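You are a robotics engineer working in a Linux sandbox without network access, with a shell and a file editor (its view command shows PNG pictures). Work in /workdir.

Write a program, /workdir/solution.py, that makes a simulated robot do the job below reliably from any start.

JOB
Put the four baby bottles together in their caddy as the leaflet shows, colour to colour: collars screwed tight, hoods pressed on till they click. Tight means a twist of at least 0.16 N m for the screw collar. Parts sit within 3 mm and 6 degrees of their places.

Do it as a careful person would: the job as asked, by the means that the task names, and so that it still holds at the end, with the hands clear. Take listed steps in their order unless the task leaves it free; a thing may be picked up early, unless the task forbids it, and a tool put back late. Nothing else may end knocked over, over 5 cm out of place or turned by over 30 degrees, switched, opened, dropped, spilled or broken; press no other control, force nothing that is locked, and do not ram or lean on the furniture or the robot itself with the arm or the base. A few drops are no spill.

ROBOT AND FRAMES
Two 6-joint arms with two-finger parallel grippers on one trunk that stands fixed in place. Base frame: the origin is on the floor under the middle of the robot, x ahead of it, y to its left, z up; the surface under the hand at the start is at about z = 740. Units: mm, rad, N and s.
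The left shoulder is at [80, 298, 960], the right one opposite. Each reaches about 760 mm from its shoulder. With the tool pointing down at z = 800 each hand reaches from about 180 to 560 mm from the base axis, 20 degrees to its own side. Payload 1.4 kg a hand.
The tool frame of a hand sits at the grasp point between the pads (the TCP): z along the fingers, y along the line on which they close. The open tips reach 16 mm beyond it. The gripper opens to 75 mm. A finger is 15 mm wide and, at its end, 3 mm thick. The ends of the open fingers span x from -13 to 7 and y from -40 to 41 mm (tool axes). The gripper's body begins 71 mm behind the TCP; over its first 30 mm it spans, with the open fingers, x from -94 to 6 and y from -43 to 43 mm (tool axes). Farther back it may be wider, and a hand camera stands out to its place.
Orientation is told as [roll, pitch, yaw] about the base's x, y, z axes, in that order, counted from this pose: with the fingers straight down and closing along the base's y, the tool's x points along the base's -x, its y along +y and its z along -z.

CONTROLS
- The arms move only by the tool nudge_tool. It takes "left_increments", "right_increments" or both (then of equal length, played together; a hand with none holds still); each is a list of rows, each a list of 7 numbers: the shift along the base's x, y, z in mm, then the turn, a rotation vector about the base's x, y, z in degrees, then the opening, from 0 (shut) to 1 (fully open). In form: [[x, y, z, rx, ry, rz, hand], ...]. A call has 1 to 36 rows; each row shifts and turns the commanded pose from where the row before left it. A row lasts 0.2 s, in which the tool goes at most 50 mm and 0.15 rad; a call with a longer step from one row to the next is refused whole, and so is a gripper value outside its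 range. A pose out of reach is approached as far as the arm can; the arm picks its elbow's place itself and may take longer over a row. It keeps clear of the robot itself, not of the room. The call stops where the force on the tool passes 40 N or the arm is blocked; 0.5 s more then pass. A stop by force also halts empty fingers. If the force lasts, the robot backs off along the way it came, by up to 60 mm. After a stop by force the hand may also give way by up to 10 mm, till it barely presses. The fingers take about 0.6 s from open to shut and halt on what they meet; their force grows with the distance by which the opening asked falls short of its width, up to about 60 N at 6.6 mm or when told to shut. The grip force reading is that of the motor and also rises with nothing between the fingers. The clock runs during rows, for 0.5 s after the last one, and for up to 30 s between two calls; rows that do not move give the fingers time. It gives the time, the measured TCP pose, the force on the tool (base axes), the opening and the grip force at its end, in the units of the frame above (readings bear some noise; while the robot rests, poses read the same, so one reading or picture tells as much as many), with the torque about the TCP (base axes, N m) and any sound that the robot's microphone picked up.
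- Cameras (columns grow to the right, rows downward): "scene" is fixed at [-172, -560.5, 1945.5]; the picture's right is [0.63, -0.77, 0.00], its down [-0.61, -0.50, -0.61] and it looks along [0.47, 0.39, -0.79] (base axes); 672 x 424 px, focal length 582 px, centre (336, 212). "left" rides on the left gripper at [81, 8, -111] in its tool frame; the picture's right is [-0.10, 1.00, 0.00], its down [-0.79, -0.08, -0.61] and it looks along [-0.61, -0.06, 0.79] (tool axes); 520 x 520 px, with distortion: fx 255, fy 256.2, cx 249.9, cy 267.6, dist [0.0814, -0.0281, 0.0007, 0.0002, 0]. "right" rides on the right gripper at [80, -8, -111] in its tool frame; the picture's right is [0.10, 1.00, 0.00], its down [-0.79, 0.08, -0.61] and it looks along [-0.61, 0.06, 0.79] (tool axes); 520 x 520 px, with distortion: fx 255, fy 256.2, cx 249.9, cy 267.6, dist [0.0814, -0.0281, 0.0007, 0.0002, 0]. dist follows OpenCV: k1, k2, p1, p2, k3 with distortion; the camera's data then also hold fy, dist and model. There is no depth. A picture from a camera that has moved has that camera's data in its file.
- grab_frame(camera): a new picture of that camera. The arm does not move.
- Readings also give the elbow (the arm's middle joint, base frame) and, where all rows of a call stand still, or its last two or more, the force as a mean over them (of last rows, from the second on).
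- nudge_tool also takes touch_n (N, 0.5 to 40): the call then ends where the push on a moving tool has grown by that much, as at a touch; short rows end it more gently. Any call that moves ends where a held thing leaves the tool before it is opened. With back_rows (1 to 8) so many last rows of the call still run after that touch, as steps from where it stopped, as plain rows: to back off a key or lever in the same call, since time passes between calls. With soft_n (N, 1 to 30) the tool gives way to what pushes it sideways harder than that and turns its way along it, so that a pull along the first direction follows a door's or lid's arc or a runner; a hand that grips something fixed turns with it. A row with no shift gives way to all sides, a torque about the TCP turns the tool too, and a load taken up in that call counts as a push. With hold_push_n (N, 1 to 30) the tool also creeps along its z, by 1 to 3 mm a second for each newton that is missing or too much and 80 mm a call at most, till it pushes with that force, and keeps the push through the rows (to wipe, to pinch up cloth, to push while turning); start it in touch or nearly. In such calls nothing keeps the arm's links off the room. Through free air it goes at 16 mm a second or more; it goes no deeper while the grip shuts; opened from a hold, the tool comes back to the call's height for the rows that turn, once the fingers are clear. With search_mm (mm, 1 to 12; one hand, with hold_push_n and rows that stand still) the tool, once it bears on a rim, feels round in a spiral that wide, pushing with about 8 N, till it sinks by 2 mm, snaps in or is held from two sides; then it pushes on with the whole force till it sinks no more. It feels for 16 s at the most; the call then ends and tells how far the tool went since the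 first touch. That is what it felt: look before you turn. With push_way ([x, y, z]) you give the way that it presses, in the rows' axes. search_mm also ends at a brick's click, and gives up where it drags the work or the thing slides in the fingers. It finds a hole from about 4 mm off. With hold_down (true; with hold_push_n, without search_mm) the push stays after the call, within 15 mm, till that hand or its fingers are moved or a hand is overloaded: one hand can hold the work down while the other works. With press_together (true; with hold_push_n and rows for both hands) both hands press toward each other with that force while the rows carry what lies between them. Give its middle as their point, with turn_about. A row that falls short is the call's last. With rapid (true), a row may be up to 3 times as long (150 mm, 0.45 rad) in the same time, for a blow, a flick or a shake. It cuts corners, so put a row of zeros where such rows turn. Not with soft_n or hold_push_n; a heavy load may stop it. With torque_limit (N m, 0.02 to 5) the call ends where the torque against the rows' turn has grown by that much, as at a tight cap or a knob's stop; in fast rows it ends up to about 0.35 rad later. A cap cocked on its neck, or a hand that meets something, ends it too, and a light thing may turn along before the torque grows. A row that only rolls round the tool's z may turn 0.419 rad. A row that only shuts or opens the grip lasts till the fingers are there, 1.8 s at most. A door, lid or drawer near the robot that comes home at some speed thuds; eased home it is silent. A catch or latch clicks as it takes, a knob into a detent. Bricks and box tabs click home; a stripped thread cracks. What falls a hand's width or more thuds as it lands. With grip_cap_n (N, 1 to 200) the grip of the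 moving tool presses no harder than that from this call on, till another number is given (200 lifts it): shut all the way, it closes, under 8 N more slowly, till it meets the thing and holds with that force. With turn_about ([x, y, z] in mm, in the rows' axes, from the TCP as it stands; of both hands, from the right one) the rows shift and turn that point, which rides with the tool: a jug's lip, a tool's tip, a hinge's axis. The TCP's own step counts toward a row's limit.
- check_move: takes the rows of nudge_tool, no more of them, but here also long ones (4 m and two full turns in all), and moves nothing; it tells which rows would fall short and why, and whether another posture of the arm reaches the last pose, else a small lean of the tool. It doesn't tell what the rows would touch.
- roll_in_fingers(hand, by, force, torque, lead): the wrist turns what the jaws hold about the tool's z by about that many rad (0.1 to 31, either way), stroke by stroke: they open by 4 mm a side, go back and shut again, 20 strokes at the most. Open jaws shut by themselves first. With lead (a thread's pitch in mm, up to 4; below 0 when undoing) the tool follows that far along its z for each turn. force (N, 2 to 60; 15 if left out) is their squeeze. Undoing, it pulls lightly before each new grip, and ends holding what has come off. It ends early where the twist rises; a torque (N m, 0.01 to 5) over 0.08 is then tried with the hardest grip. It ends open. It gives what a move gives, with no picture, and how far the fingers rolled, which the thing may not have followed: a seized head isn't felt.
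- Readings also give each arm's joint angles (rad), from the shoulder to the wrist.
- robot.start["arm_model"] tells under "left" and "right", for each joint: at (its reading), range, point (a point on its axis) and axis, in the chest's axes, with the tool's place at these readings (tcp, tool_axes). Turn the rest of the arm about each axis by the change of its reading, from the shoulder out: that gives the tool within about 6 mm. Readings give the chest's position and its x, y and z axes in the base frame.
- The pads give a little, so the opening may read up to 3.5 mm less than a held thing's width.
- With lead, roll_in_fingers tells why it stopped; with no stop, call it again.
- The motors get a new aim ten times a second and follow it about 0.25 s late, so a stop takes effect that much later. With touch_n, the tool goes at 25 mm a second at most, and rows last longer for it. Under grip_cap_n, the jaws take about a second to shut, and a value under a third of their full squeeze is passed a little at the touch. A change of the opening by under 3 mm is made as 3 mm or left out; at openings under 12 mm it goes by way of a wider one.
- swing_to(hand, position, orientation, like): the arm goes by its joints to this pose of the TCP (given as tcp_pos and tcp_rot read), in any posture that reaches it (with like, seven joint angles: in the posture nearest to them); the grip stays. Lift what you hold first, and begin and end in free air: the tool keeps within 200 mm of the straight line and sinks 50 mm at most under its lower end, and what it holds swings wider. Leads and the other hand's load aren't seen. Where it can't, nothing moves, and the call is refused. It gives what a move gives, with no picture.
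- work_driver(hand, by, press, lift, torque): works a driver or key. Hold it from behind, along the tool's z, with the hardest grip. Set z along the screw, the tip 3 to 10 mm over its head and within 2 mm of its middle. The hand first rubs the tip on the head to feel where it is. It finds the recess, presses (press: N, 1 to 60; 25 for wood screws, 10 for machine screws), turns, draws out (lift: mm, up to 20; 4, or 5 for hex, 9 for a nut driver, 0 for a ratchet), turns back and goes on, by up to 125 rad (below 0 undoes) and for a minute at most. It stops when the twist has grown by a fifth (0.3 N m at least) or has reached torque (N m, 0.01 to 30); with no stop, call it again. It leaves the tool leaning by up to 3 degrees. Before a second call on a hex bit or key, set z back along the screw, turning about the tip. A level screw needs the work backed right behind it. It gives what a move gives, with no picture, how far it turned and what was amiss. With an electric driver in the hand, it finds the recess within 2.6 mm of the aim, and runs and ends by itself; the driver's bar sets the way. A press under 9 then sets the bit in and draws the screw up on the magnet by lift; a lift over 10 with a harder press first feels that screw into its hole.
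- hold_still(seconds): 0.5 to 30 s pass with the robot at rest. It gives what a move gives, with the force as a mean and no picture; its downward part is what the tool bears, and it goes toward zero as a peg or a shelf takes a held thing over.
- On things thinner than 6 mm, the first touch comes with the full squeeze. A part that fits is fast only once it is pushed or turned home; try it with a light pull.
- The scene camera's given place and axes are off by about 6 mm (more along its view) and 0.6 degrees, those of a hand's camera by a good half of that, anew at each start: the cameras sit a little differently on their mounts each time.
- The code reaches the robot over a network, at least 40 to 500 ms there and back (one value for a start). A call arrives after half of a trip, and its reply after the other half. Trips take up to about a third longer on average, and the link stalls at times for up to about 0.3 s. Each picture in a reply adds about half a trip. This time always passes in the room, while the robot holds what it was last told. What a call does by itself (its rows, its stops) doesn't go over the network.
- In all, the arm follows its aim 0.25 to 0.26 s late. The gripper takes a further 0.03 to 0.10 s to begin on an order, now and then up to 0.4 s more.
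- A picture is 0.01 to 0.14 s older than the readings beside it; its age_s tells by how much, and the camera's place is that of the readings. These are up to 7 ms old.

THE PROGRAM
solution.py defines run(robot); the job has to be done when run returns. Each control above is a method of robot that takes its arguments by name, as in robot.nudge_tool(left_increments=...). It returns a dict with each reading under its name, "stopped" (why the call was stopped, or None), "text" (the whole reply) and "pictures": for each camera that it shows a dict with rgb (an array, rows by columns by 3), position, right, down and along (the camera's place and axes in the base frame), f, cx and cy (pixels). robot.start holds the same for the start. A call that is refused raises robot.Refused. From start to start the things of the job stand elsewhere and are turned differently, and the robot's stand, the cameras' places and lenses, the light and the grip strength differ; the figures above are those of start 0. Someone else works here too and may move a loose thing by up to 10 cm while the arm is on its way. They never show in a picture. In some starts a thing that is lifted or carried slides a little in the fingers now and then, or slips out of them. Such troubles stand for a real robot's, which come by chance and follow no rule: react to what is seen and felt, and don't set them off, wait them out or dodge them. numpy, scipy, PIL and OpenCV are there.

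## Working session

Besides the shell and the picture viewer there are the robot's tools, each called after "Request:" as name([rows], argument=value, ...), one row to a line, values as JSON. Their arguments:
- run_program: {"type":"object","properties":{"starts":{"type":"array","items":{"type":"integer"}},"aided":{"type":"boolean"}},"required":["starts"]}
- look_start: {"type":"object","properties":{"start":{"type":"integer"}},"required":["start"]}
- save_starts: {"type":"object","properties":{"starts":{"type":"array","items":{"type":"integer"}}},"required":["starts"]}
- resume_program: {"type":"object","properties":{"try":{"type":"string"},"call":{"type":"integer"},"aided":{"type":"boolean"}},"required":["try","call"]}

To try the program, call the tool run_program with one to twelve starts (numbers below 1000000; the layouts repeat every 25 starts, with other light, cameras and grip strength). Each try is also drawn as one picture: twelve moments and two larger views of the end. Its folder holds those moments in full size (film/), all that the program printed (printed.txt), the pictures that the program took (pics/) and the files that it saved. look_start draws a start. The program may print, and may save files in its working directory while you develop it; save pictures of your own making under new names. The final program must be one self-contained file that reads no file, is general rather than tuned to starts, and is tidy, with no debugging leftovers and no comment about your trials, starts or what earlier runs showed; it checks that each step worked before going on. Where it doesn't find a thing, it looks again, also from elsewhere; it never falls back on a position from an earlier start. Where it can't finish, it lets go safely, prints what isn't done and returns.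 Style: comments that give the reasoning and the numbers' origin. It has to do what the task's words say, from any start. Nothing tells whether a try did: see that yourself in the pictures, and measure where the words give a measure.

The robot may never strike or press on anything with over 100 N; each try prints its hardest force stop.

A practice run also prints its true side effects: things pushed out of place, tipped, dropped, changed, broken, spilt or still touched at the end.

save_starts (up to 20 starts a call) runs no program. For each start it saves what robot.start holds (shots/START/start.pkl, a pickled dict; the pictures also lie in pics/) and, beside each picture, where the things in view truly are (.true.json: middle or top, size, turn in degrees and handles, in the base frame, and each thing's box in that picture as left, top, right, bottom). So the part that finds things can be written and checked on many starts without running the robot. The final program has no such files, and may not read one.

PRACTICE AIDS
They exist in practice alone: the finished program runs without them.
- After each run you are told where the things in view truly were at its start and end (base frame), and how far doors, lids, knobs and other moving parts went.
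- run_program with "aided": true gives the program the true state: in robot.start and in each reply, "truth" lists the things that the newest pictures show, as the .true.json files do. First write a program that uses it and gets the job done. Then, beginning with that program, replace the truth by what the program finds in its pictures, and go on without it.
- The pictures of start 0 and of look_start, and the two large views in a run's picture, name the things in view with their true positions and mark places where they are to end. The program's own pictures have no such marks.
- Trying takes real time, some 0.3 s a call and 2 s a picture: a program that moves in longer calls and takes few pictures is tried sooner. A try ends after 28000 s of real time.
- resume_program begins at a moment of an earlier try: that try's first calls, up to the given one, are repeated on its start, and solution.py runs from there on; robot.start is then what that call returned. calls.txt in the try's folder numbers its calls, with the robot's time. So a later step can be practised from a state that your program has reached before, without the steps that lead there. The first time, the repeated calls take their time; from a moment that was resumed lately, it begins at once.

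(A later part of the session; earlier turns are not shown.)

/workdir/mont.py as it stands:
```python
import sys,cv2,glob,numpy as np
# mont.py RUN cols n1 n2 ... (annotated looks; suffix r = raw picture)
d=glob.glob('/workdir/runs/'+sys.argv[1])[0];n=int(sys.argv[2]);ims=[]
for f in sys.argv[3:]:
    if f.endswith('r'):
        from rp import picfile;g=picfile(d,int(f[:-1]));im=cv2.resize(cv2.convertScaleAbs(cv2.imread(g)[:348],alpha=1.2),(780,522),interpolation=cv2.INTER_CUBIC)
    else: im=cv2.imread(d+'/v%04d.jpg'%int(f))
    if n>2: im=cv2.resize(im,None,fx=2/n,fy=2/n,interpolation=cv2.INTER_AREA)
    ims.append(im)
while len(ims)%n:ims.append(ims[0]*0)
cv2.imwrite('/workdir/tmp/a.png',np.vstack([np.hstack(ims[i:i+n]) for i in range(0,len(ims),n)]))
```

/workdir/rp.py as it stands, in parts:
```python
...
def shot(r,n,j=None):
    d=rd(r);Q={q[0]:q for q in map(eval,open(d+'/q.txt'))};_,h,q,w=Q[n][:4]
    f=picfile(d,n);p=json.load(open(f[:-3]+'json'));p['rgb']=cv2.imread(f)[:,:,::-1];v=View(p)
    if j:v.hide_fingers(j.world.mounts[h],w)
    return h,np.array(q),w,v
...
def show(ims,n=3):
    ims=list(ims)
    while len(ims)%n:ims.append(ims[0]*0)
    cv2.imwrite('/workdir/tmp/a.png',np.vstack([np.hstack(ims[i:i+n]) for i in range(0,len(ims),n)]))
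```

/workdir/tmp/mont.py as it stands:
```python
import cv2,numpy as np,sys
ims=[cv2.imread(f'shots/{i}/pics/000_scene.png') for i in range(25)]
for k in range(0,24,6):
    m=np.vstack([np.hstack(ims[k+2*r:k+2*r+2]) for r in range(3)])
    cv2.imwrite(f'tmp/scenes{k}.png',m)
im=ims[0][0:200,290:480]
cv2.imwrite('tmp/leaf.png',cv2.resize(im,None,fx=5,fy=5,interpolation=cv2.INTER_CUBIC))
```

```bash
cd /workdir; cat src/2_vision.py
```

```text
# --------------------------------------------------------------------------- pictures

# The hand cameras as the task gives them: place, and the picture's right and viewing way.
MOUNT = {side: pose(np.c_[right, cross(way, right), way], (80.5, 7.7 * sign, -110.5))
         for side, sign in SIDE.items()
         for right, way in [(unit(np.array([-.098 * sign, .9952, 0])), unit(np.array([-.609, -.06 * sign, .791])))]}
ROWS = 348                                          # under this row the gripper fills the picture
# A finger's outline as its camera sees it: x, depth behind the gripping face, z (tool axes).
FINGER = np.array([(-41, 0, -36.2), (-7.1, 0, 14.8), (6.5, 0, 14.8), (6.5, 2.7, 14.8), (9.4, 5.8, -15.7),
                   (9.4, 21.2, -52.5), (9.4, 23, -67)])


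def finger_outline(sign, width):
    return FINGER * (1, sign, 1) + (0, sign * width / 2, 0)


def sample(image, pixels):
    pixels = pixels.astype(np.float32)
    return cv2.remap(image, pixels[..., 0], pixels[..., 1], cv2.INTER_LINEAR, borderMode=cv2.BORDER_REPLICATE)


def grow(mask, pixels):
    return cv2.dilate(mask, cv2.getStructuringElement(cv2.MORPH_ELLIPSE, (2 * pixels + 1,) * 2))


def fill(canvas, pixels, value=1):
    """Paint the convex hull of these picture points, to a sixteenth of a pixel."""
    hull = cv2.convexHull(np.rint(np.clip(pixels, -2000, 2000) * 16).astype(np.int32))
    cv2.fillConvexPoly(canvas, hull, value, shift=4)


class View:
    """A hand camera's picture with its lens and colour masks.  Points are in the camera's axes."""

    def __init__(self, picture):
        image = picture["rgb"].astype(np.float32)
        grey = image[425:515, 170:340].reshape(-1, 3).mean(0)       # the gripper's housing
        self.image = np.ascontiguousarray(image[:ROWS] * (grey.mean() / grey), np.float32)
        hsv = cv2.cvtColor(cv2.GaussianBlur(self.image, (0, 0), .7) / 255, cv2.COLOR_RGB2HSV)
        hue, saturation, value = cv2.split(hsv)
        self.masks, self.soft = {}, {}
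        for colour, (h0, h1, s0, s1, v0) in BANDS.items():
            mask = (hue > h0) & (hue < h1) & (saturation > s0) & (saturation <= s1) & (value > v0)
            self.masks[colour] = cv2.morphologyEx(mask.astype(np.uint8), cv2.MORPH_OPEN, np.ones((3, 3), np.uint8))
            self.soft[colour] = cv2.GaussianBlur(self.masks[colour].astype(np.float32), (0, 0), .8)
        self.pale = ((saturation < .22) & (value > .2)).astype(np.uint8)
        self.wood = ((hue > 12) & (hue < 34) & (saturation > .25) & (value > .1)).astype(np.uint8)
        self.focal = np.array([picture["f"], picture["fy"]], float)
        self.centre = np.array([picture["cx"], picture["cy"]], float)
        self.dist = np.array(picture["dist"], float)
        self.hidden = self.blank()
        self.squeeze = np.zeros(3)                  # the line along which a soft part is squeezed

    def blank(self):
        return np.zeros(self.image.shape[:2], np.uint8)

    def project(self, points):
        flat = points[..., :2] / np.maximum(points[..., 2:], 1.0)
        x, y = flat[..., 0], flat[..., 1]
        r2 = np.minimum(x * x + y * y, 2.6)         # the lens formula folds back beyond the corners
        k1, k2, p1, p2 = self.dist[:4]
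        gain = 1 + k1 * r2 + k2 * r2 * r2
        return np.stack([x * gain + 2 * p1 * x * y + p2 * (r2 + 2 * x * x),
                         y * gain + 2 * p2 * x * y + p1 * (r2 + 2 * y * y)], -1) * self.focal + self.centre

    def squeezed(self, mount, share):
        """This view for a soft part that the fingers have squeezed to a share of its width."""
        view, warp = copy.copy(self), inverse(mount) @ np.diag([1, share, 1, 1]) @ mount
        view.project, view.squeeze = lambda points: self.project(apply(warp, points)), mount[1, :3]
        return view

    def rays(self, pixels):
        pixels = np.asarray(pixels, float)
        rays = np.concatenate([(pixels - self.centre) / self.focal, np.ones(pixels.shape[:-1] + (1,))], -1)
        for _ in range(4):
            rays[..., :2] += (pixels - self.project(rays)) / self.focal
        return rays

    def hide_fingers(self, mount, width):
        self.hidden = self.blank()
        for sign in (-1, 1):
            corners = finger_outline(sign, width)
            pixels = self.project(apply(inverse(mount), np.vstack([corners, corners[0] + (0, 0, -40)])))
            fill(self.hidden, pixels[[0, 1, 2, 3, 4]])
            fill(self.hidden, pixels[[0, 4, 5, 6, 7]])
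        self.hidden = grow(self.hidden, 3)

    def shows(self, pixels):
        """Which picture points lie inside the picture and beside the fingers."""
        x, y = pixels[..., 0], pixels[..., 1]
        rows, columns = self.hidden.shape
        inside = (x > 3) & (y > 3) & (x < columns - 4) & (y < rows - 4)
        return inside & (self.hidden[(y * inside + .5).astype(int), (x * inside + .5).astype(int)] == 0)


def find_mount(side, views, width):
    """Where the camera truly sits on its hand, from the fingers' edges.

    The fingers stand still in the pictures while the room moves, so the mean picture shows
    them sharp and dark against an even ground.
    """
    view = views[0]
    red = cv2.GaussianBlur(np.mean([v.image[..., 0] for v in views], 0), (0, 0), .8)
    points, ways, signs = [], [], []
    for sign in (-1, 1):
        corners = finger_outline(sign, width)
        for a, b, count in zip(corners, corners[1:], (14, 5, 3, 8, 10)):
            points.append(a + np.linspace(.15, .85, count)[:, None] * (b - a))
            ways.append(np.tile(unit(b - a), (count, 1)))
            signs += [sign] * count
    points, ways, signs = np.vstack(points), np.vstack(ways), np.array(signs)[:, None]

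    def mount(x):
        return pose(turn(x[3:]) @ MOUNT[side][:3, :3], MOUNT[side][:3, 3] + x[:3])

    def seen(x, points=points):
        return view.project(apply(inverse(mount(x)), points))

    spread = np.array([3, 3, 3, .006, .006, .006])   # the task's figures for a hand camera
    x = np.zeros(6)
    for reach in (16, 10, 5, 3, 2):
        pixels = seen(x)
        outward = unit(seen(x, points + ways) - pixels)[:, ::-1] * (1, -1) * signs
        steps = np.arange(-reach, reach + .1, .25)
        rise = np.maximum(np.diff(sample(red, pixels[:, None] + steps[:, None] * outward[:, None]), axis=1), 0) ** 4
        middles = steps[:-1] + .125
        rise *= abs(middles - middles[rise.argmax(1), None]) < 1.6
        edge = pixels + outward * (rise @ middles / (rise.sum(1) + 1e-9))[:, None]
        x = least_squares(lambda x: np.r_[((seen(x) - edge) * outward).sum(1) / (.12 * reach + .2), x / spread],
                          x, loss="soft_l1", x_scale=spread).x
    return mount(x)


# --------------------------------------------------------------------------- outlines

WHOLE = (-np.inf, np.inf)


class Solid:
    """One part at a pose in the camera's axes."""

    def __init__(self, kind, colour, position, axis, span=WHOLE):
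        self.kind, self.colour, self.profile = kind, colour, PROFILES[kind]
        self.span = span                            # the heights between which the part is plain to see
        self.pose = along(position, axis)
        self.eye = -position @ self.pose[:3, :3]    # the camera in the part's own axes
        bottom, top = self.profile[[0, -1], 1]
        self.middle = position + axis * (bottom + top) / 2
        self.size = np.hypot(RADIUS[kind], (top - bottom) / 2)

    def meets(self, rays, until=np.inf):
        """Which rays from the camera enter the solid before `until` times their length."""
        return self.meets_own(rays @ self.pose[:3, :3], until)

    def meets_own(self, rays, until=np.inf):
        # Along a ray, (distance from the axis)^2 - (a cone's radius)^2 is a parabola in t.
        lower, upper = self.profile[:-1], self.profile[1:]
        rising = upper[:, 1] - lower[:, 1] > 1e-6
        (r0, z0), (r1, z1), eye = lower[rising].T, upper[rising].T, self.eye
        vz = np.where(abs(rays[:, 2:]) < 1e-6, 1e-6, rays[:, 2:])
        t0, t1 = (z0 - eye[2]) / vz, (z1 - eye[2]) / vz
        first, last = np.maximum(np.minimum(t0, t1), 0), np.minimum(np.maximum(t0, t1), until)
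        slope = (r1 - r0) / (z1 - z0)
        radius, growth = r0 + slope * (eye[2] - z0), slope * vz
        a = (rays[:, :2] ** 2).sum(1)[:, None] - growth ** 2
        b = (rays[:, :2] @ eye[:2])[:, None] - radius * growth
        c = eye[:2] @ eye[:2] - radius ** 2
        vertex = np.clip(-b / np.where(abs(a) < 1e-9, 1e-9, a), first, last)
        least = np.minimum.reduce([(a * t + 2 * b) * t + c for t in (first, last, vertex)])
        return ((least < 0) & (first <= last)).any(1)

    def outline(self, step):
        """Points, about `step` apart, where the part's colour ends, and the outward normals there."""
        eye, profile = self.eye, self.profile
        off_axis, towards = np.hypot(eye[0], eye[1]), np.arctan2(eye[1], eye[0])

        def ring(radius, height, angles, tangent=None):
            c, s = np.cos(angles), np.sin(angles)
            points = np.stack([radius * c, radius * s, height + 0 * c], 1)
            way = np.stack([-s, c, 0 * c] if tangent is None else [tangent[0] * c, tangent[0] * s, tangent[1] + 0 * c], 1)
            normals = unit(cross(way, points - eye))
            return points, normals * np.sign(normals[:, 0] * c + normals[:, 1] * s)[:, None]

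        def circle(radius, height):
            count = max(8, int(2 * np.pi * radius / step))
            return ring(radius, height, towards + (np.arange(count) + .5) * 2 * np.pi / count)

        pieces = [circle(*corner) for corner in profile[1:-2 if self.kind == "bottle" else -1]]
        for (radius, height), (dr, dz) in zip(profile[1:-2], np.diff(profile[1:-1], axis=0)):
            grazing = (radius * dz + (eye[2] - height) * dr) / (off_axis * dz + 1e-9)
            if abs(grazing) < 1:                    # the two lines along which the view grazes a cone
                count = max(1, int(np.hypot(dr, dz) / step))
                share = np.tile((np.arange(count) + .5) / count, 2)
                angles = towards + np.repeat([-1, 1], count) * np.arccos(grazing)
                pieces.append(ring(radius + share * dr, height + share * dz, angles, (dr, dz)))
        points, normals = (np.vstack(piece) for piece in zip(*pieces))
        keep = ~self.meets_own(points + .12 * normals - eye)
        pieces = [(points[keep], normals[keep])]
        rims = RIMS.get(self.kind, [])
        for radius, height in rims:
            points, normals = circle(radius, height)
            keep = np.full(len(points), eye[2] > height + 10)
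            if len(rims) == 1:                      # the far half of the sleeve's top is behind the clear part
                keep = points[:, :2] @ eye[:2] > 1.15 * radius ** 2
                normals = -normals * np.sign(normals[:, 2:])
            for other_radius, other_height in rims:
                if other_height != height:          # of a hole, only what is seen through both rims
                    through = eye + (points - eye) * (other_height - eye[2]) / (height - eye[2])
                    keep &= norm(through[:, :2]) < other_radius
            pieces.append((points[keep], -normals[keep]))
        points, normals = (np.vstack(piece) for piece in zip(*pieces))
        keep = (points[:, 2] > self.span[0]) & (points[:, 2] < self.span[1])
        return apply(self.pose, points[keep]), normals[keep] @ self.pose[:3, :3].T

    def circles(self, view, circles):
        radius, height = np.array(circles).T[..., None]
        angles = np.linspace(0, 2 * np.pi, 28, endpoint=False)
        points = np.stack([radius * np.cos(angles), radius * np.sin(angles), height + 0 * angles], -1)
        return view.project(apply(self.pose, points))

    def paint(self, view, canvas, value=1):
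        rings = self.circles(view, self.profile[1:-1])
        for a, b, (_, top) in zip(rings, rings[1:], self.profile[2:]):
            if top > self.span[0]:
                fill(canvas, np.vstack([a, b]), value)

    def template(self, view):
        """The pixels that show the part's colour when nothing else is in the way."""
        canvas = view.blank()
        self.paint(view, canvas)
        if self.kind == "bottle" and self.eye[2] > 0:
            Solid("clear", None, self.pose[:3, 3], self.pose[:3, 2]).paint(view, canvas, 0)
        elif self.kind in RIMS and self.eye[2] > HEIGHT[self.kind]:
            upper, lower = view.blank(), view.blank()
            for hole, ring in zip((upper, lower), self.circles(view, RIMS[self.kind])):
                fill(hole, ring)
            canvas &= 1 - (upper & lower)
        return canvas & (1 - view.hidden)


def solids_of(layers, position, axis, span=WHOLE):
    """The solids of a part or a stack, given as layers of (kind, colour, height)."""
    layers = layers + [("clear", None, height) for kind, _, height in layers if kind == "bottle"]
    return [Solid(kind, colour, position + height * axis, axis, span) for kind, colour, height in layers]


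def open_outline(view, solid, others):
    """The outline of a solid without what is hidden or stands before its own colour."""
    distance = norm(solid.middle)
    points, normals = solid.outline(max(1.5, 2.5 * distance / view.focal[0]))
    keep = view.shows(view.project(points)) & (points[:, 2] > 20)
    points, normals = points[keep], normals[keep]
    inner, outer = (points + sign * 1.5 * distance / view.focal[0] * normals for sign in (-1, 1))
    hidden, alike, veiled = np.zeros((3, len(points)), bool)
    for other in others:
        apart = norm(unit(other.middle) - unit(solid.middle))
        if other is solid or not len(points) or apart > solid.size / distance + other.size / norm(other.middle):
            continue
        if other.kind == "clear" and solid.kind == "bottle" and norm(other.pose[:3, 3] - solid.pose[:3, 3]) < 1:
            veiled = other.meets(outer)             # the milky wall pales what lies behind the sleeve's top
            hidden |= other.meets(inner, 1 - 12 / distance)
            continue
        # 3 mm short of the point, so that a part does not hide what it touches.
        hidden |= other.meets(inner, 1 - 3 / distance) | other.meets(outer, 1 - 3 / distance)
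        if other.colour == solid.colour:
            alike |= other.meets(outer)
    keep = ~hidden & (veiled | ~alike)
    return points[keep], normals[keep]


def find_edges(view, colour, points, normals, reach):
    """How far (pixels) outside each outline point the colour ends; nan where it does not."""
    pixels = view.project(points)
    ways = view.project(points + .2 * normals) - pixels
    scale, ways = norm(ways) / .2, unit(ways)
    steps = np.arange(-reach, reach + .1, .5)
    inside = sample(view.soft[colour], pixels[:, None] + steps[:, None] * ways[:, None]) >= .5
    leaves = inside[:, :-1] & ~inside[:, 1:]
    offset = steps[np.where(leaves, abs(steps[:-1] + .25), np.inf).argmin(1)] + .25
    # The mask's border depends on the band; the steepest change of colour does not.
    near = np.arange(-2.5, 2.6, .5)
    for _ in range(2):
        line = sample(view.image, pixels[:, None] + (offset[:, None] + near)[..., None] * ways[:, None])
        contrast = line[:, -1] - line[:, 0]
        slope = np.maximum((np.diff(line, axis=1) * contrast[:, None]).sum(2), 0) ** 2
        offset = offset + np.clip(slope @ (near[:-1] + .25) / (slope.sum(1) + 1e-9), -1.5, 1.5)
    found = leaves.any(1) & (norm(contrast) > 14) & view.shows(pixels + offset[:, None] * ways)
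    return np.where(found, offset, np.nan), scale


class Sighting:
    """A fitted outline: the pose in the camera's axes and what it tells, as rows @ change = values.

    The change is a shift and a turn of the part; rows and values have unit noise.
    """

    def __init__(self, position, axis, rows, values, support, count):
        self.position, self.axis, self.rows, self.values = position, axis, rows, values
        self.support, self.count = support, count

    def blur(self, shift, tilt):
        """Allow for a shape that is known only to so many mm and rad."""
        own = np.linalg.cholesky(np.eye(5) + self.rows * np.repeat([shift, tilt], 3) ** 2 @ self.rows.T)
        self.rows, self.values = np.linalg.solve(own, self.rows), np.linalg.solve(own, self.values)

    def misfit(self, position, axis):
        return self.values - self.rows @ np.r_[position - self.position, swing(self.axis, axis)]


def sight(view, layers, position, axis, others, covariance, reach, span=WHOLE):
    """Fit a part's outline to the picture from a guess with this covariance; None if it is not there."""
    start, stiffness = (position, axis), inverse(covariance)
    reaches = [r for r in (12, 9, 6, 4, 3) if r <= reach] + [2.5, 2]
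    for step, reach in enumerate(reaches):
        if step % 2 == 0:                           # between these steps the points ride with the part
            solids = solids_of(layers, position, axis, span)
            # A cup's wall mirrors the white base, so it is used only while there is nothing better.
            outlines = [(s.colour, *open_outline(view, s, others + solids)) for s in solids
                        if s.colour and (s.kind != "cup" or len(layers) == 1)]
            outlines = [outline for outline in outlines if len(outline[1])]
            if sum(len(points) for _, points, _ in outlines) < 14:
                return None
        offsets, scale = np.hstack([find_edges(view, *outline, reach) for outline in outlines])
        found = np.isfinite(offsets)
        if found.sum() < 12:
            return None
        points, normals = (np.vstack(column)[found] for column in list(zip(*outlines))[1:])
        offsets, scale = offsets[found], scale[found]
        # Two more unknowns would else pass for nearness: blur widens the whole outline, and how far
        # a soft part is squeezed is known only to 3 per cent.
        squeeze = (normals @ view.squeeze) * ((points - position) @ view.squeeze)
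        rows = np.c_[np.c_[normals, cross(points - position, normals), squeeze] * scale[:, None], np.ones(len(scale))]
        prior = np.diag(np.r_[np.zeros(6), 1 / .03, 1 / np.hypot(.2, .1 * np.median(scale))] ** 2)
        prior[:6, :6] = stiffness
        drift = np.r_[position - start[0], swing(start[1], axis), 0, 0]
        change = np.zeros(8)
        for _ in range(3):
            # Neighbouring points err alike: an outline counts as 30 points of 0.4 px at the most.
            weights = min(1, 30 / len(rows)) / .4 ** 2 / (1 + ((offsets - rows @ change) / (reach / 3.5)) ** 2)
            information, pull = rows.T @ (rows * weights[:, None]), rows.T @ (weights * offsets)
            change = np.linalg.solve(information + prior, pull - prior @ drift)
        fitted, rotation = (position, axis), turn(change[3:6])
        outlines = [(c, (p - position) @ rotation.T + position + change[:3], n @ rotation.T) for c, p, n in outlines]
        position, axis = position + change[:3], rotation @ axis
    good = abs(offsets - rows @ change) < 1.1
    ways = normals[good]
    if good.sum() < max(12, .5 * len(found)) or np.linalg.eigvalsh(ways.T @ ways)[1] < 1.5:
        return None
    share = information[:6, 6:] @ inverse((information + prior)[6:, 6:])
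    strengths, directions = np.linalg.eigh(information[:6, :6] - share @ information[6:, :6])
    strengths, directions = np.sqrt(np.maximum(strengths[1:], 1e-9)), directions[:, 1:].T  # the spin is not seen
    return Sighting(*fitted, directions * strengths[:, None], directions @ (pull[:6] - share @ pull[6:]) / strengths,
                    good.sum() / len(found), good.sum())
```

```bash
cd /workdir; for s in 8 9 10 11 13 14 15 16 17 18 19 20; do echo "--- $s"; W=150 ./lg 052_start$s 0 9999 'TROUBLE|END|!!' | grep -v 'snap\|torque' | awk '{k=$0; sub(/^ *[0-9]+ +[0-9]+ /,"",k); if(k!=p) print; p=k}' | head -16; done
```

```text
--- 8
 304 617 TROUBLE the blue vent does not go down on its seat
 791 1637 TROUBLE the yellow collar is not where it was
1341 2838 END
--- 9
 129 253 !! None ["left hand out of reach, approached as far as the arm can: row 2 (row 2: the arm would meet the robot's body; short by 7.0 mm and 0.
 129 253 TROUBLE the left arm stopped: out of reach
 288 600 TROUBLE the right arm stopped: something is in the way
1152 2370 END
--- 10
 809 1563 TROUBLE no arm can turn the pink collar
 809 1563 TROUBLE too many tries went wrong
 810 1572 END
--- 11
 118 238 !! stopped in row 5 (left hand): the held thing left the tool; the commanded pose is now the measured one []
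 118 238 TROUBLE the left arm stopped: stopped in row 5 (left hand): the held thing left the tool; the commanded pose is now the measured one
 562 1161 TROUBLE the left arm stopped: something is in the way
 587 1224 TROUBLE the right arm stopped: something is in the way
 598 1255 TROUBLE the left arm stopped: something is in the way
 609 1286 TROUBLE the right arm stopped: something is in the way
 634 1344 TROUBLE the tan teat is not where it was
1397 2970 END
--- 13
 656 1396 TROUBLE the left arm stopped: something is in the way
 841 1763 TROUBLE the pink collar does not go down on its seat
1253 2626 END
--- 14
 424 742 TROUBLE the tan teat is not where it was
 486 844 TROUBLE the fingers closed to 24 mm on the tan teat
 753 1351 TROUBLE the yellow collar is not where it was
 822 1510 TROUBLE the yellow collar is not rightly in the fingers
1089 2014 TROUBLE the pink collar does not go down on its seat
1177 2185 TROUBLE the pink collar is not rightly in the fingers
1184 2194 TROUBLE the pink collar is not where it was
1218 2279 TROUBLE a collar is missing
1620 3364 TROUBLE too many tries went wrong
1621 3368 END
--- 15
 227 424 TROUBLE the right arm stopped: something is in the way
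 520 945 TROUBLE the yellow collar does not go down on its seat
 918 1767 TROUBLE there is no way to bring the purple collar
 986 1902 TROUBLE too many tries went wrong
 987 1906 END
--- 16
 289 613 TROUBLE there is no way to bring the blue vent
 357 918 TROUBLE too many tries went wrong
 358 922 END
--- 17
 50 99 TROUBLE the purple cup is not where it was
 56 115 TROUBLE the pink cup is not where it was
 62 132 TROUBLE the yellow cup is not where it was
 73 158 TROUBLE the pink cup is not where it was
 83 180 TROUBLE the yellow cup is not where it was
 94 206 TROUBLE the pink cup is not where it was
 106 245 TROUBLE the yellow cup is not where it was
 112 263 TROUBLE the pink cup is not where it was
 117 277 TROUBLE the yellow cup is not where it was
 135 325 TROUBLE the pink cup is not where it was
 141 342 TROUBLE the yellow cup is not where it was
 147 358 TROUBLE the teal cup is not where it was
 153 374 TROUBLE the purple cup is not where it was
 159 391 TROUBLE the teal cup is not where it was
 159 391 TROUBLE too many tries went wrong
 161 398 END
--- 18
 279 504 TROUBLE there is no way to bring the blue vent
 469 1082 TROUBLE too many tries went wrong
 470 1085 END
--- 19
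 210 395 TROUBLE the blue vent is not where it was
 511 1166 TROUBLE too many tries went wrong
 513 1172 END
--- 20
 62 117 TROUBLE the teal bottle is not where it was
 172 312 !! None ["right hand out of reach, approached as far as the arm can: row 4 (row 4: the arm would meet the robot's body; short by 5.0 mm and 0
 172 312 TROUBLE the right arm stopped: out of reach
1071 2033 END
```

```bash
cd /workdir; W=190 ./lg 052_start14 800 830; echo ...; W=190 ./lg 052_start14 1060 1095; echo ...;  W=190 ./lg 052_start14 1140 1222 | grep -v 'settle'
```

```text
 800 1457 shut 53.6 58.4
 801 1458 press 12.0 4 F [5.0, 1.9, 11.0] M [-0.03, 0.13, -0.05] tcp [550.3 -50. 857.5] w 53.6
 802 1465 press 12 30 F [-3.8, -4.1, 8.9] M [0.01, -0.03, 0.07] tcp [544.8 -41.4 855.9] w 53.6
 803 1466 press 8.0 3 F [5.2, 3.3, 1.4] M [0.02, 0.11, 0.04] tcp [546.8 -40.3 861.2] w 53.6
 805 1468 twist None {} yellow collar [551.9 -44.2 841.1] t0 s9 
 807 1475 look r n7 | +yellow collar [551.6 -44.3 840.2] t0 s10 
 809 1479 shut 53.6 57.7
 810 1480 press 12.0 4 F [4.8, 2.0, 12.1] M [-0.01, 0.09, -0.08] tcp [551.2 -50.5 856.4] w 53.6
 811 1487 press 12 30 F [-7.0, -6.3, 9.8] M [-0.1, 0.01, 0.07] tcp [545.2 -41.8 854.2] w 53.6
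 812 1488 press 8.0 3 F [8.0, 6.2, 1.2] M [-0.06, 0.14, 0.07] tcp [547.6 -41.2 860.] w 53.6
 814 1490 twist None {} yellow collar [551.6 -44.3 840.2] t0 s10 
 816 1497 look r n4 | -yellow collar [551.5 -44.1 840.2] t0 s10 
 821 1508 settle 5 off [0.7 1.3 4.7]
 822 1510 shut 47.6 57.5
 822 1510 TROUBLE the yellow collar is not rightly in the fingers
 825 1514 == fit collar real 1020 wait 831
 825 1514 seated True [0.1 -2.5 92.4] yellow collar [551.5 -44.1 840.2] t0 s10
 825 1514 stroke right lean 36.0 deg 108 N 12
 825 1514 approach right yellow collar [551.5 -44.1 840.2] t0 s10 q [40. 76. 127. 52. 112. -69.]
 827 1516 look r n8 | +yellow collar [551. -44.5 838.8] t0 s11 
 829 1520 look r n6 | +yellow collar [551.2 -44.9 839.3] t0 s12 
...
1061 1975 settle 5 off [0. -0.8 0.6]
1062 1975 look r n5 sig [0.1 0.2 0.2] load ok in [6.9 -0.1 19.9] a-42.2 w52.2 at [543. 38.9 855.8] T [-1. 1.9 -0.8] tilt 1 0.56/79 0.56/79 | +pink bottle [541.2 38.9 748.2] t0 s116 T [-3.2 -
1063 1977 line [5.4 2.5 9.3] w 52.2
1064 1978 line [6.5 1.6 12.3] w 52.2
1065 1978 look r n3 sig [0.2 0.3 0.2] load UNSEEN in [6.9 -0.1 19.9] a-42.2 w52.2 at [547.2 41.1 856.2] T [-1.2 2.7 -0.2] tilt 1 - 0.55/76 | -pink bottle [541.2 38.9 748.2] t0 s116 T [-2.4 -
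1067 1981 look r n3 sig [0.2 0.3 0.2] load ok in [6.6 -0.1 20.1] a-41.7 w52.2 at [540.8 38.2 854.9] T [-0.8 1.5 -0.9] tilt 2 0.52/74 0.53/75 | -pink bottle [541.2 38.9 748.2] t0 s116 T [-3.2
1070 1988 settle 3 off [0.3 0.6 0.]
1071 1988 look r n4 sig [0.1 0.2 0.2] load ok in [7. -0.2 19.7] a-42.4 w52.2 at [539.3 39. 855.1] T [-0.3 1.7 -1.] tilt 2 0.52/73 0.54/76 | -pink bottle [541.2 39. 748.2] t0 s116 T [-3.2 -1.
1072 1990 line [1.8 2.2 8.5] w 52.2
1073 1990 line [0.7 2.6 12.5] w 52.2
1074 1990 look r n3 sig [0.2 0.3 0.2] load ok in [7.2 -0.2 19.5] a-43.7 w52.2 at [541.9 40.6 855.] T [0.1 1.9 -2.] tilt 3 0.54/76 0.53/75 | -pink bottle [541.2 39. 748.2] t0 s116 T [-3.2 -2.
1077 1997 settle 3 off [-0.5 -0.2 -0.9]
1078 1997 look r n3 sig [0.2 0.3 0.3] load ok in [7.3 -0.1 19.5] a-43.8 w52.2 at [540.5 41. 854.6] T [-0.5 2.7 -0.6] tilt 2 0.52/70 0.57/75 | -pink bottle [541.2 39. 748.2] t0 s116 T [-3.2 -
1079 1999 line [4.8 5.8 10.2] w 52.2
1080 2000 line [5.1 6.1 13.3] w 52.2
1081 2000 look r n2 sig [0.3 0.4 0.3] load UNSEEN in [7.3 -0.1 19.5] a-43.8 w52.2 at [546.2 44.9 856.4] T [-0.2 2.1 -1.4] tilt 0 - 0.52/72 | -pink bottle [541.2 39. 748.2] t0 s116 T [1.2 1. 
1086 2012 settle 5 off [-0.2 0.5 -0.3]
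1087 2012 look r n4 sig [0.1 0.3 0.2] load ok in [7.4 -0.2 19.3] a-44.0 w52.2 at [541.3 37.6 855.5] T [-0.3 2.1 -1.5] tilt 2 0.51/69 0.56/74 | -pink bottle [541.2 39. 748.2] t0 s116 T [-3.2 
1088 2013 line [4.2 -1.2 8.2] w 52.2
1089 2014 line [2.1 -1.5 9.5] w 52.2
1089 2014 TROUBLE the pink collar does not go down on its seat
1091 2016 look r n3 sig [0.3 0.3 0.3] load ok in [8.4 -0.4 18.8] a-46.5 w52.2 at [541.8 38.5 908.9] T [1.1 2. 0.1] tilt 3 0.54/86 0.71/113 | +pink bottle [541.2 38.9 748.2] t0 s117 T [-3.2 -
1091 2016 put q [81. 51. 224. -34. 156. -0.]
1093 2022 look r n3 load ok in [8.6 0.3 18.7] a-46.8 w52.2 at [368.1 -1.3 766.5] T [-0.1 0.2 -0.5] tilt 1 0.56/90 0.68/108
...
1141 2104 look l n4 | +pink collar [542.3 39.6 844.1] t4 s3 T [-3.1 -3.2 0.9] tilt 4
1143 2107 look l n4 | +pink collar [542.1 39.5 844.3] t4 s4 T [-3. -3.1 0.7] tilt 4
1146 2113 look l n3 | +pink collar [542. 39.5 844.4] t4 s5 T [-2.9 -3.1 0.6] tilt 4
1148 2115 look l n4 | +pink collar [542. 39.5 844.4] t4 s6 T [-2.8 -3.1 0.6] tilt 4
1150 2119 shut 52.0 57.6
1151 2121 press 12.0 4 F [-4.6, 2.5, 8.7] M [0.05, -0.26, 0.01] tcp [534.9 37. 860.7] w 52.0
1152 2128 press 12 30 F [-8.0, 0.4, 9.1] M [-0.18, -0.17, 0.05] tcp [543.1 46.5 860.5] w 52.0
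1153 2129 press 8.0 3 F [-13.4, 1.7, -2.1] M [-0.1, -0.05, -0.04] tcp [542.5 43.9 862.1] w 52.0
1155 2131 twist None {} pink collar [542. 39.5 844.4] t4 s6 T [-2.8 -3.1 0.6] tilt 4
1157 2137 look l n2 | -pink collar [542. 39.5 844.4] t4 s6 T [-5. -1.5 -2.4] tilt 0
1159 2141 shut 51.8 58.5
1160 2143 press 12.0 4 F [1.4, -2.1, 13.1] M [-0.16, -0.07, 0.02] tcp [536.3 38.1 862.5] w 51.8
1161 2149 press 12 30 F [3.1, -1.6, 11.9] M [0.0, -0.05, 0.03] tcp [542.5 45.3 861.3] w 51.8
1162 2150 press 8.0 3 F [-1.9, 0.7, 0.0] M [-0.05, 0.03, -0.04] tcp [542.3 42.9 864.4] w 51.8
1164 2152 twist None {} pink collar [542. 39.5 844.4] t4 s6 T [-5. -1.5 -2.4] tilt 0
1166 2159 look l n2 | -pink collar [542. 39.5 844.4] t4 s6 T [-5. -1.5 -3.4] tilt 0
1167 2161 shut 51.8 57.9
1168 2162 press 12.0 4 F [-4.3, 2.4, 12.4] M [0.04, -0.16, 0.0] tcp [537.1 39.1 863.1] w 51.8
1169 2169 press 12 30 F [-3.8, -0.2, 10.6] M [-0.05, -0.15, 0.11] tcp [542.7 45.2 862.2] w 51.8
1170 2170 press 8.0 3 F [-9.8, 1.8, -1.7] M [-0.05, -0.06, 0.01] tcp [542.9 43.2 865.6] w 51.8
1172 2172 twist None {} pink collar [542. 39.5 844.4] t4 s6 T [-5. -1.5 -3.4] tilt 0
1174 2179 look l n2 | -pink collar [542. 39.5 844.4] t4 s6 T [-6. -0.5 -5.4] tilt 0
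1177 2185 shut 46.0 57.5
1177 2185 TROUBLE the pink collar is not rightly in the fingers
1180 2189 == fit collar real 1517 wait 1307
1180 2189 seated True [1.6 -0.5 96.2] pink collar [542. 39.5 844.4] t4 s6
1180 2189 stroke left lean 36.0 deg 96 N 12
1180 2189 approach left pink collar [542. 39.5 844.4] t4 s6 q [55. 89. 108. 77. 193. 70.]
1182 2191 look l n4 | -pink collar [542. 39.5 844.4] t4 s6 T [-4. -3.5 -5.4] tilt 0
1184 2194 look l n3 | -pink collar [542. 39.5 844.4] t4 s6 T [-4. -3.5 -5.4] tilt 0
1184 2194 TROUBLE the pink collar is not where it was
1185 2197 == fit collar real 1521 wait 1310
1185 2197 search
1187 2200 look l n4
1189 2205 look l n4
1192 2216 look r n5
1194 2220 look r n6
1196 2224 look r n0
1199 2233 look l n1
1201 2237 look l n5
1204 2248 look r n3
1206 2252 look r n0
1209 2260 look l n5
1211 2264 look l n2
1213 2267 look l n3
1216 2275 look r n1
1218 2279 look r n4
1218 2279 TROUBLE a collar is missing
1218 2279 == fit collar real 1555 wait 1336
1218 2279 search
1221 2291 look l n2
```

```bash
cd /workdir; ./py mont.py 052_start14 2 1062 1071 1148 1166
```

```text
(no output)
```

View /workdir/tmp/a.png

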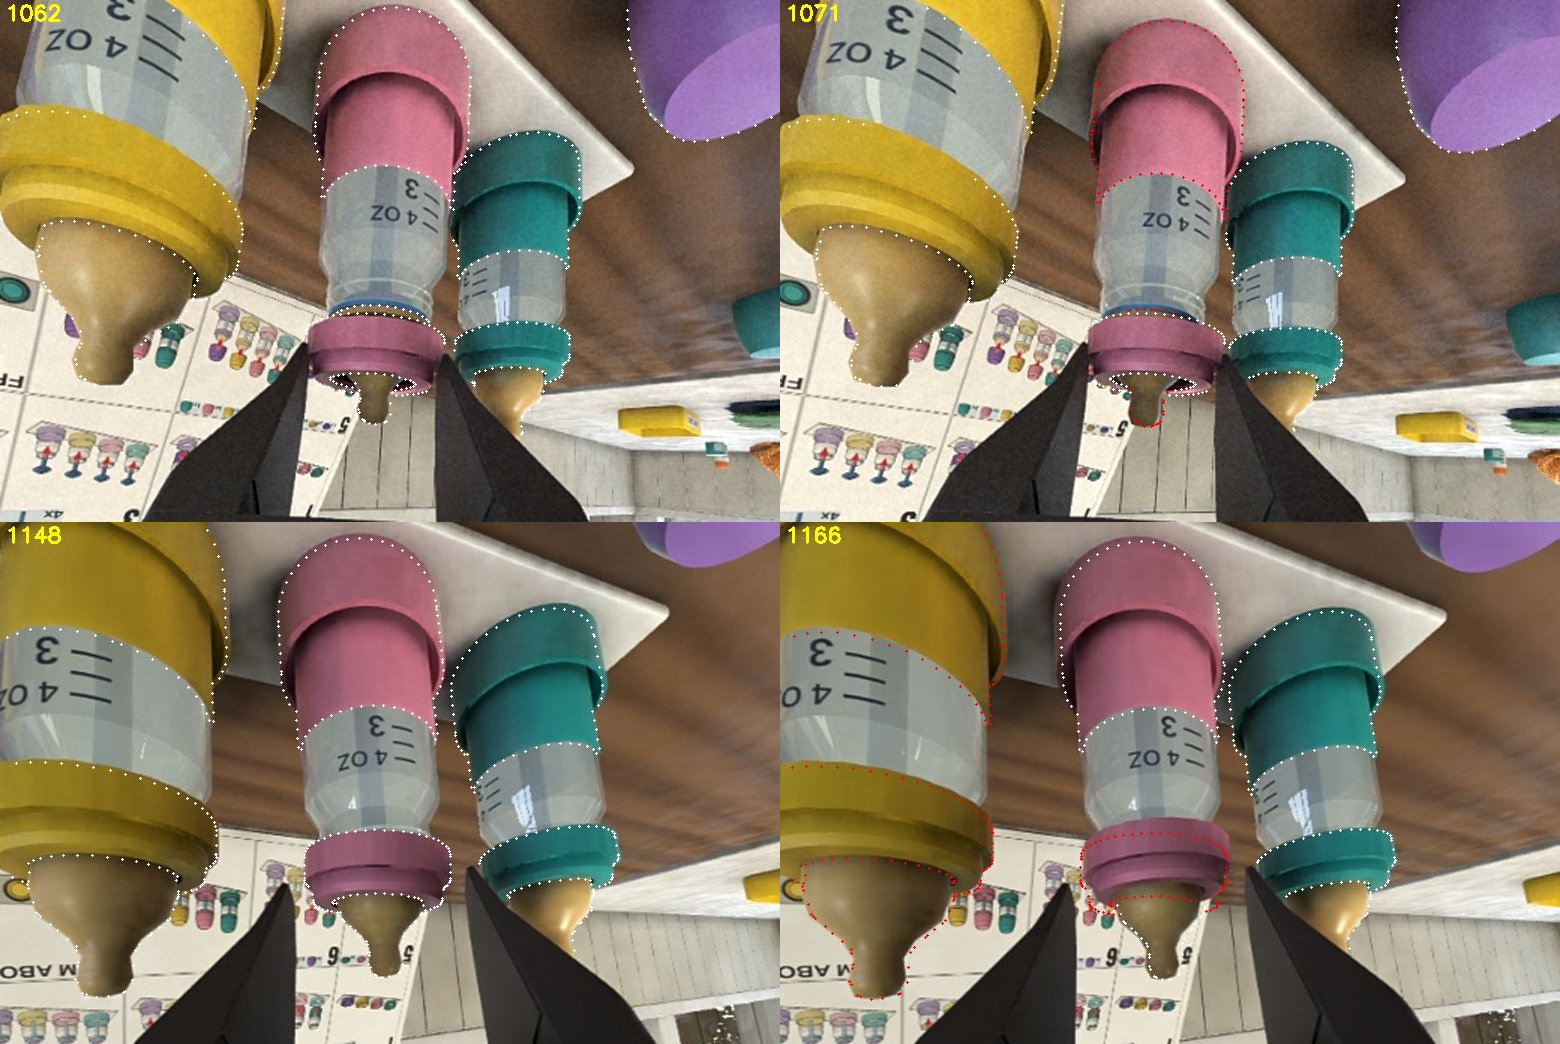

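```bash
cd /workdir; cat > tmp/h1.py <<'E'
from rp import *
ims=[]
for r,n in [('052_start14',1071),('052_start14',1166),('052_start14',816)]:
    h,q,w,v=shot(r,n)
    hsv=cv2.cvtColor(cv2.GaussianBlur(v.image,(0,0),.7)/255,cv2.COLOR_RGB2HSV)
    if n!=816: 
        P=hsv[205:235,225:280].reshape(-1,3);print(n,np.percentile(P,[5,25,50,75,95],axis=0).T)
    im=np.clip(v.image*1.2,0,255).astype(np.uint8)[:,:,::-1].copy();ims.append(im)
    m=im*0
    for c,col in dict(pink=(180,120,255),teal=(160,160,0),yellow=(0,220,220),purple=(200,0,120),tan=(80,140,190),blue=(255,80,0)).items():m[v.masks[c]>0]=col
    ims.append(m)
show(ims[0::2]+ims[1::2],3)
E
./py tmp/h1.py
```

```text
1071 [[ 29.49 334.79 338.79 341.35 345.93]
 [  0.11   0.38   0.39   0.41   0.45]
 [  0.31   0.44   0.51   0.56   0.58]]
1166 [[335.2  336.37 337.8  339.82 342.16]
 [  0.37   0.38   0.39   0.41   0.44]
 [  0.28   0.37   0.41   0.46   0.5 ]]
```

View /workdir/tmp/a.png

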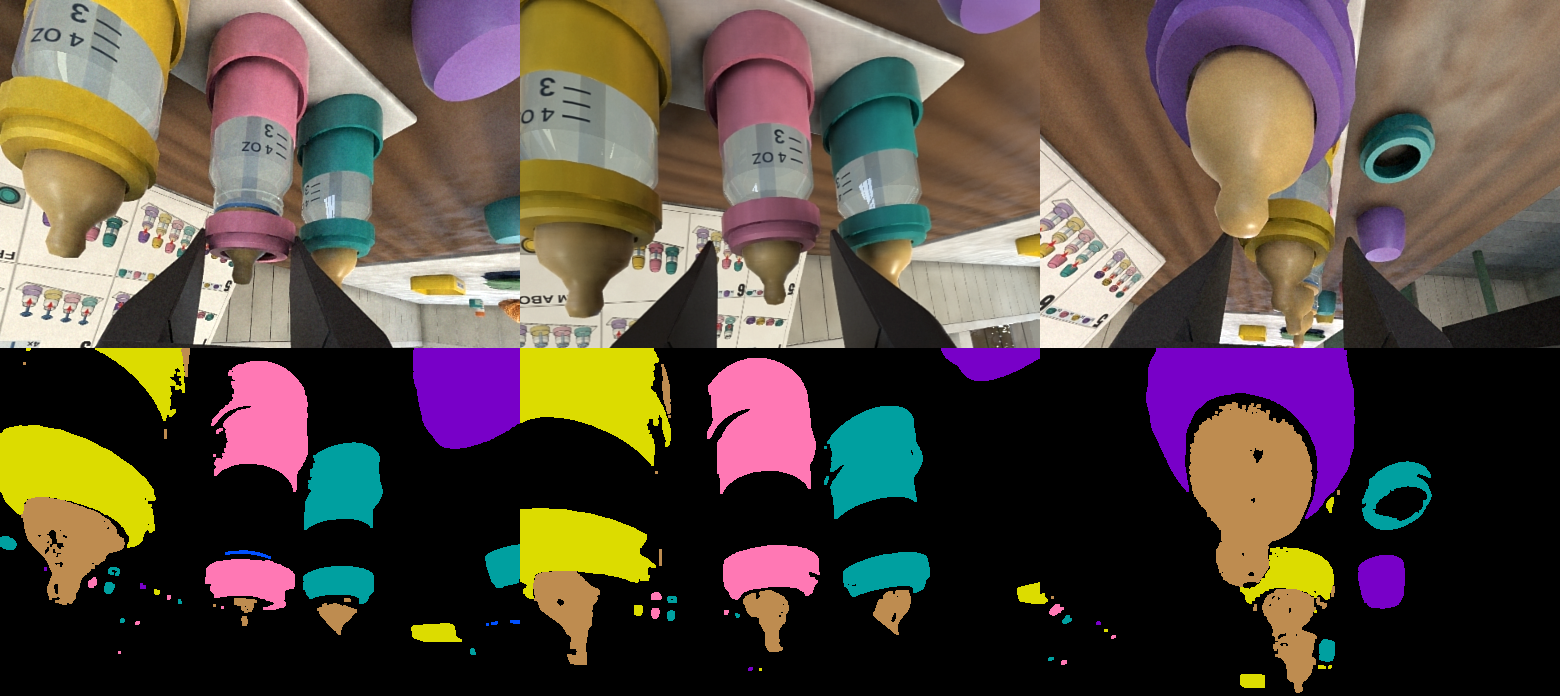

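```bash
cd /workdir; cat tmp/nw.py; W=200 ./lg 052_start15 500 545 | grep -v settle; W=200 ./lg 052_start15 900 930
```

```text
from rp import *
j=job(sys.argv[1],int(sys.argv[2]));kind=sys.argv[3]
for b in j.world.bodies: print(B(b),b.axis,'P'*b.placed)
room=j.room()
im=cv2.applyColorMap(np.clip(room.heights.astype(int)*2,0,255).astype(np.uint8),cv2.COLORMAP_TURBO)
im=cv2.resize(im,None,fx=2,fy=2,interpolation=cv2.INTER_NEAREST)
def px(p):return (int((p[1]-CORNER[1])/CELL*2),int((p[0]-CORNER[0])/CELL*2))
for b in j.parts(kind):
    cv2.line(im,px(b.position),px(b.position-76*b.axis),(255,255,255),1)
    print(B(b),j.way_out(b),j.source(b).cost.min())
cv2.imwrite('tmp/a.png',im[::-1,::-1])
 500 916 line [1.8 2.4 7.7] w 52.7
 501 917 line [1.7 2.4 11.5] w 52.7
 502 917 look r n5 sig [0.3 0.3 0.2] load ok in [6.6 -0.1 20.3] a-29.1 w52.7 at [499.3 -39.9 853.8] 0.72/108 0.73/111 | +yellow bottle [497.5 -42.7 747.6] t0 s34 T [2.5 8.7 0.4] tilt 0
 505 922 look r n5 sig [0.3 0.3 0.2] load ok in [6.4 -0.1 20.6] a-29.2 w52.7 at [498.6 -40.4 855.5] 0.59/89 0.66/100 | +yellow bottle [497.6 -42.6 747.6] t0 s35 T [2.4 8.6 0.4] tilt 0
 508 927 look r n5 sig [0.2 0.3 0.2] load ok in [6.4 -0.2 20.5] a-29.2 w52.7 at [497.8 -40.7 855.2] 0.62/93 0.68/103 | +yellow bottle [497.6 -42.5 747.6] t0 s36 T [2.4 8.5 0.4] tilt 0
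 509 929 line [2.4 3. 5.8] w 52.7
 510 930 line [1.1 2.5 9.6] w 52.7
 511 930 look r n5 sig [0.2 0.3 0.2] load ok in [6.9 -0.3 19.6] a-31.8 w52.7 at [498.7 -40.5 852.8] 0.56/82 0.60/87 | +yellow bottle [497.5 -42.5 747.6] t0 s37 T [2.5 8.5 0.4] tilt 0
 515 937 look r n5 sig [0.3 0.3 0.2] load ok in [7.1 -0.2 19.4] a-32.5 w52.7 at [498.1 -45.1 854.1] 0.60/87 0.62/90 | +yellow bottle [497.4 -42.5 747.6] t0 s38 T [2.6 8.5 0.4] tilt 0
 518 942 look r n5 sig [0.3 0.3 0.2] load ok in [7.2 -0.3 19.] a-32.4 w52.7 at [497. -44.5 855.] 0.59/86 0.60/88 | +yellow bottle [497.3 -42.5 747.7] t0 s39 T [2.7 8.5 0.3] tilt 0
 519 944 line [5.1 0.7 9.4] w 52.7
 520 945 line [4. 0.7 11.] w 52.7
 520 945 TROUBLE the yellow collar does not go down on its seat
 522 948 look r n5 sig [0.3 0.3 0.3] load ok in [7.5 -0.1 19.4] a-33.4 w52.7 at [502.3 -41.5 910.7] 0.61/103 0.64/108 | +yellow bottle [497.3 -42.5 747.7] t0 s40 T [2.7 8.5 0.3] tilt 0
 522 948 put q [81. 57. 206. 10. 151. -0.]
 524 952 look r n3 load ok in [7.9 0.1 19.3] a-32.8 w52.2 at [324.7 -15.3 766.4] 0.60/62 0.61/62
 532 965 look r n7 | +yellow collar [328.6 -12.8 740.4] t0 s2 
 532 965 == fit collar real 746 wait 524
 532 965 take grip 3 lean 24.0 cost 0.1 0.2 seat [497.3 -42.6 842.7]
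 532 965 approach right yellow collar [328.6 -12.8 740.4] t0 s2 q [81. 58. 204. 11. 150. -0.]
 534 969 look r n7 | +yellow collar [328.5 -12.9 740.5] t0 s3 
 536 972 look r n6 | +yellow collar [328.4 -12.9 740.6] t0 s4 
 538 976 look r n3 | +yellow collar [328.4 -12.9 740.6] t0 s5 
 540 978 look r n2 | +yellow collar [328.4 -12.9 740.5] t0 s6 
 541 980 shut 52.4 21.1
 542 982 line [0.3 -1. -76.] w 52.4
 543 982 look r n4 load ok in [5.6 0. 20.1] a-23.8 w52.4 at [328. -12.9 759.8] 0.71/82 0.70/81 | Xyellow collar [328.4 -12.9 740.5] t0 s6 
 543 982 put q [58. 87. 105. 94. 186. 89.]
 545 987 look r n5 sig [0.3 0.3 0.3] load ok in [5.5 -0.1 20.6] a-23.6 w52.2 at [496.8 -43. 903.] 0.69/117 0.69/118 | +yellow bottle [497.2 -42.8 747.7] t0 s46 T [2.8 8.8 0.3] tilt 0
 901 1730 twist None {} teal collar [504.4 120.3 836.2] t1 s14 T [3.6 7.7 0.8] tilt 0
 903 1733 look l n3 | +teal collar [504.7 120.8 835.5] t1 s15 T [2.3 9.2 1.5] tilt 0
 906 1740 settle 3 off [0.2 -0.2 -0.4]
 907 1742 shut 52.2 60.1
 908 1743 press 26.0 4 F [0.8, -0.2, 23.3] M [0.03, 0.04, -0.07] tcp [501.2 121.2 849.2] w 52.2
 909 1744 !! stopped in row 3 (left hand): the torque grew by the amount asked; the commanded pose is now the measured one []
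 909 1744 press 26 15 F [-0.3, -0.7, 1.1] M [0.05, -0.05, 0.0] tcp [504.4 118.4 855.7] w 52.2
 910 1746 twist stopped in row 3 (left hand): the torque grew by the amount asked; the commanded pose is now the measured one {'torque_limit': 0.17} teal collar [504.7 120.8 835.5] t1 s15 T [2.3 9.2 1
 912 1748 look l n4 | +teal collar [506.4 118.9 836.4] t1 s16 T [2.6 9.1 0.6] tilt 0
 912 1748 == fit collar real 1325 wait 1075
 912 1748 make_room purple collar [759.8 -405.8 739.9] t0 s41
 912 1748 inspect [759.8 -405.8 739.9]
 916 1760 look r n1 | Xteal collar [506.4 118.9 836.4] t1 s16 T [2.6 9.1 0.6] tilt 0
 918 1767 look r n1 | Xteal collar [506.4 118.9 836.4] t1 s16 T [2.6 9.1 0.6] tilt 0
 918 1767 TROUBLE there is no way to bring the purple collar
 918 1767 == fit collar real 1334 wait 1082
 918 1767 make_room purple collar [757.8 -402.6 758.6] t176 s2a
 918 1767 inspect [757.8 -402.6 758.6]
 920 1771 look r n1 | Xteal collar [506.4 118.9 836.4] t1 s16 T [2.6 9.1 0.6] tilt 0
 922 1774 look r n2 | Xteal collar [506.4 118.9 836.4] t1 s16 T [2.6 9.1 0.6] tilt 0
 922 1774 TROUBLE there is no way to bring the purple collar
 922 1774 == fit collar real 1339 wait 1085
 922 1774 make_room purple collar [756.5 -404.5 758.5] t176 s4a
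 922 1774 inspect [756.5 -404.5 758.5]
 924 1779 look r n1 | Xteal collar [506.4 118.9 836.4] t1 s16 T [2.6 9.1 0.6] tilt 0
 926 1785 look r n1 | Xteal collar [506.4 118.9 836.4] t1 s16 T [2.6 9.1 0.6] tilt 0
 926 1785 TROUBLE there is no way to bring the purple collar
 926 1785 == fit collar real 1346 wait 1089
 926 1785 make_room purple collar [756.6 -405.2 758.9] t175 s6a
 926 1785 inspect [756.6 -405.2 758.9]
 928 1790 look r n1 | Xteal collar [506.4 118.9 836.4] t1 s16 T [2.6 9.1 0.6] tilt 0
 930 1792 look r n1 | Xteal collar [506.4 118.9 836.4] t1 s16 T [2.6 9.1 0.6] tilt 0
 930 1792 TROUBLE there is no way to bring the purple collar
 930 1792 == fit collar real 1352 wait 1092
 930 1792 make_room purple collar [756.5 -405.4 758.9] t175 s8a
 930 1792 inspect [756.5 -405.4 758.9]
```

```bash
cd /workdir; ./py tmp/nw.py 052_start15 918 collar
```

```text
teal hood [432.62 392.78 736.76] t0 s64 [0. 0. 1.] 
pink hood [401.85 -56.06 739.93] t0 s43 [0. 0. 1.] 
yellow hood [389.46  41.74 740.06] t0 s35 [-0. -0.  1.] 
purple hood [ 314.39 -120.4   739.91] t0 s19 [0. 0. 1.] 
pink bottle [501.81  38.3  748.24] t1 s100 [-0.01 -0.    1.  ] P
teal bottle [503.71 118.85 748.3 ] t0 s106 [0.01 0.   1.  ] P
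yellow bottle [498.25 -43.32 747.86] t0 s86 [-0.  0.  1.] P
purple bottle [ 491.72 -123.57  748.27] t1 s75 [-0.01 -0.    1.  ] P
teal bottle [432.58 386.38 738.18] t0 s13 [0. 0. 1.] 
purple collar [ 757.81 -402.64  758.58] t176 s2a [ 0.07  0.01 -1.  ] 
purple collar [ 757.81 -402.64  758.58] t176 s2a [array([ 0.,  0., 20.])] inf
```

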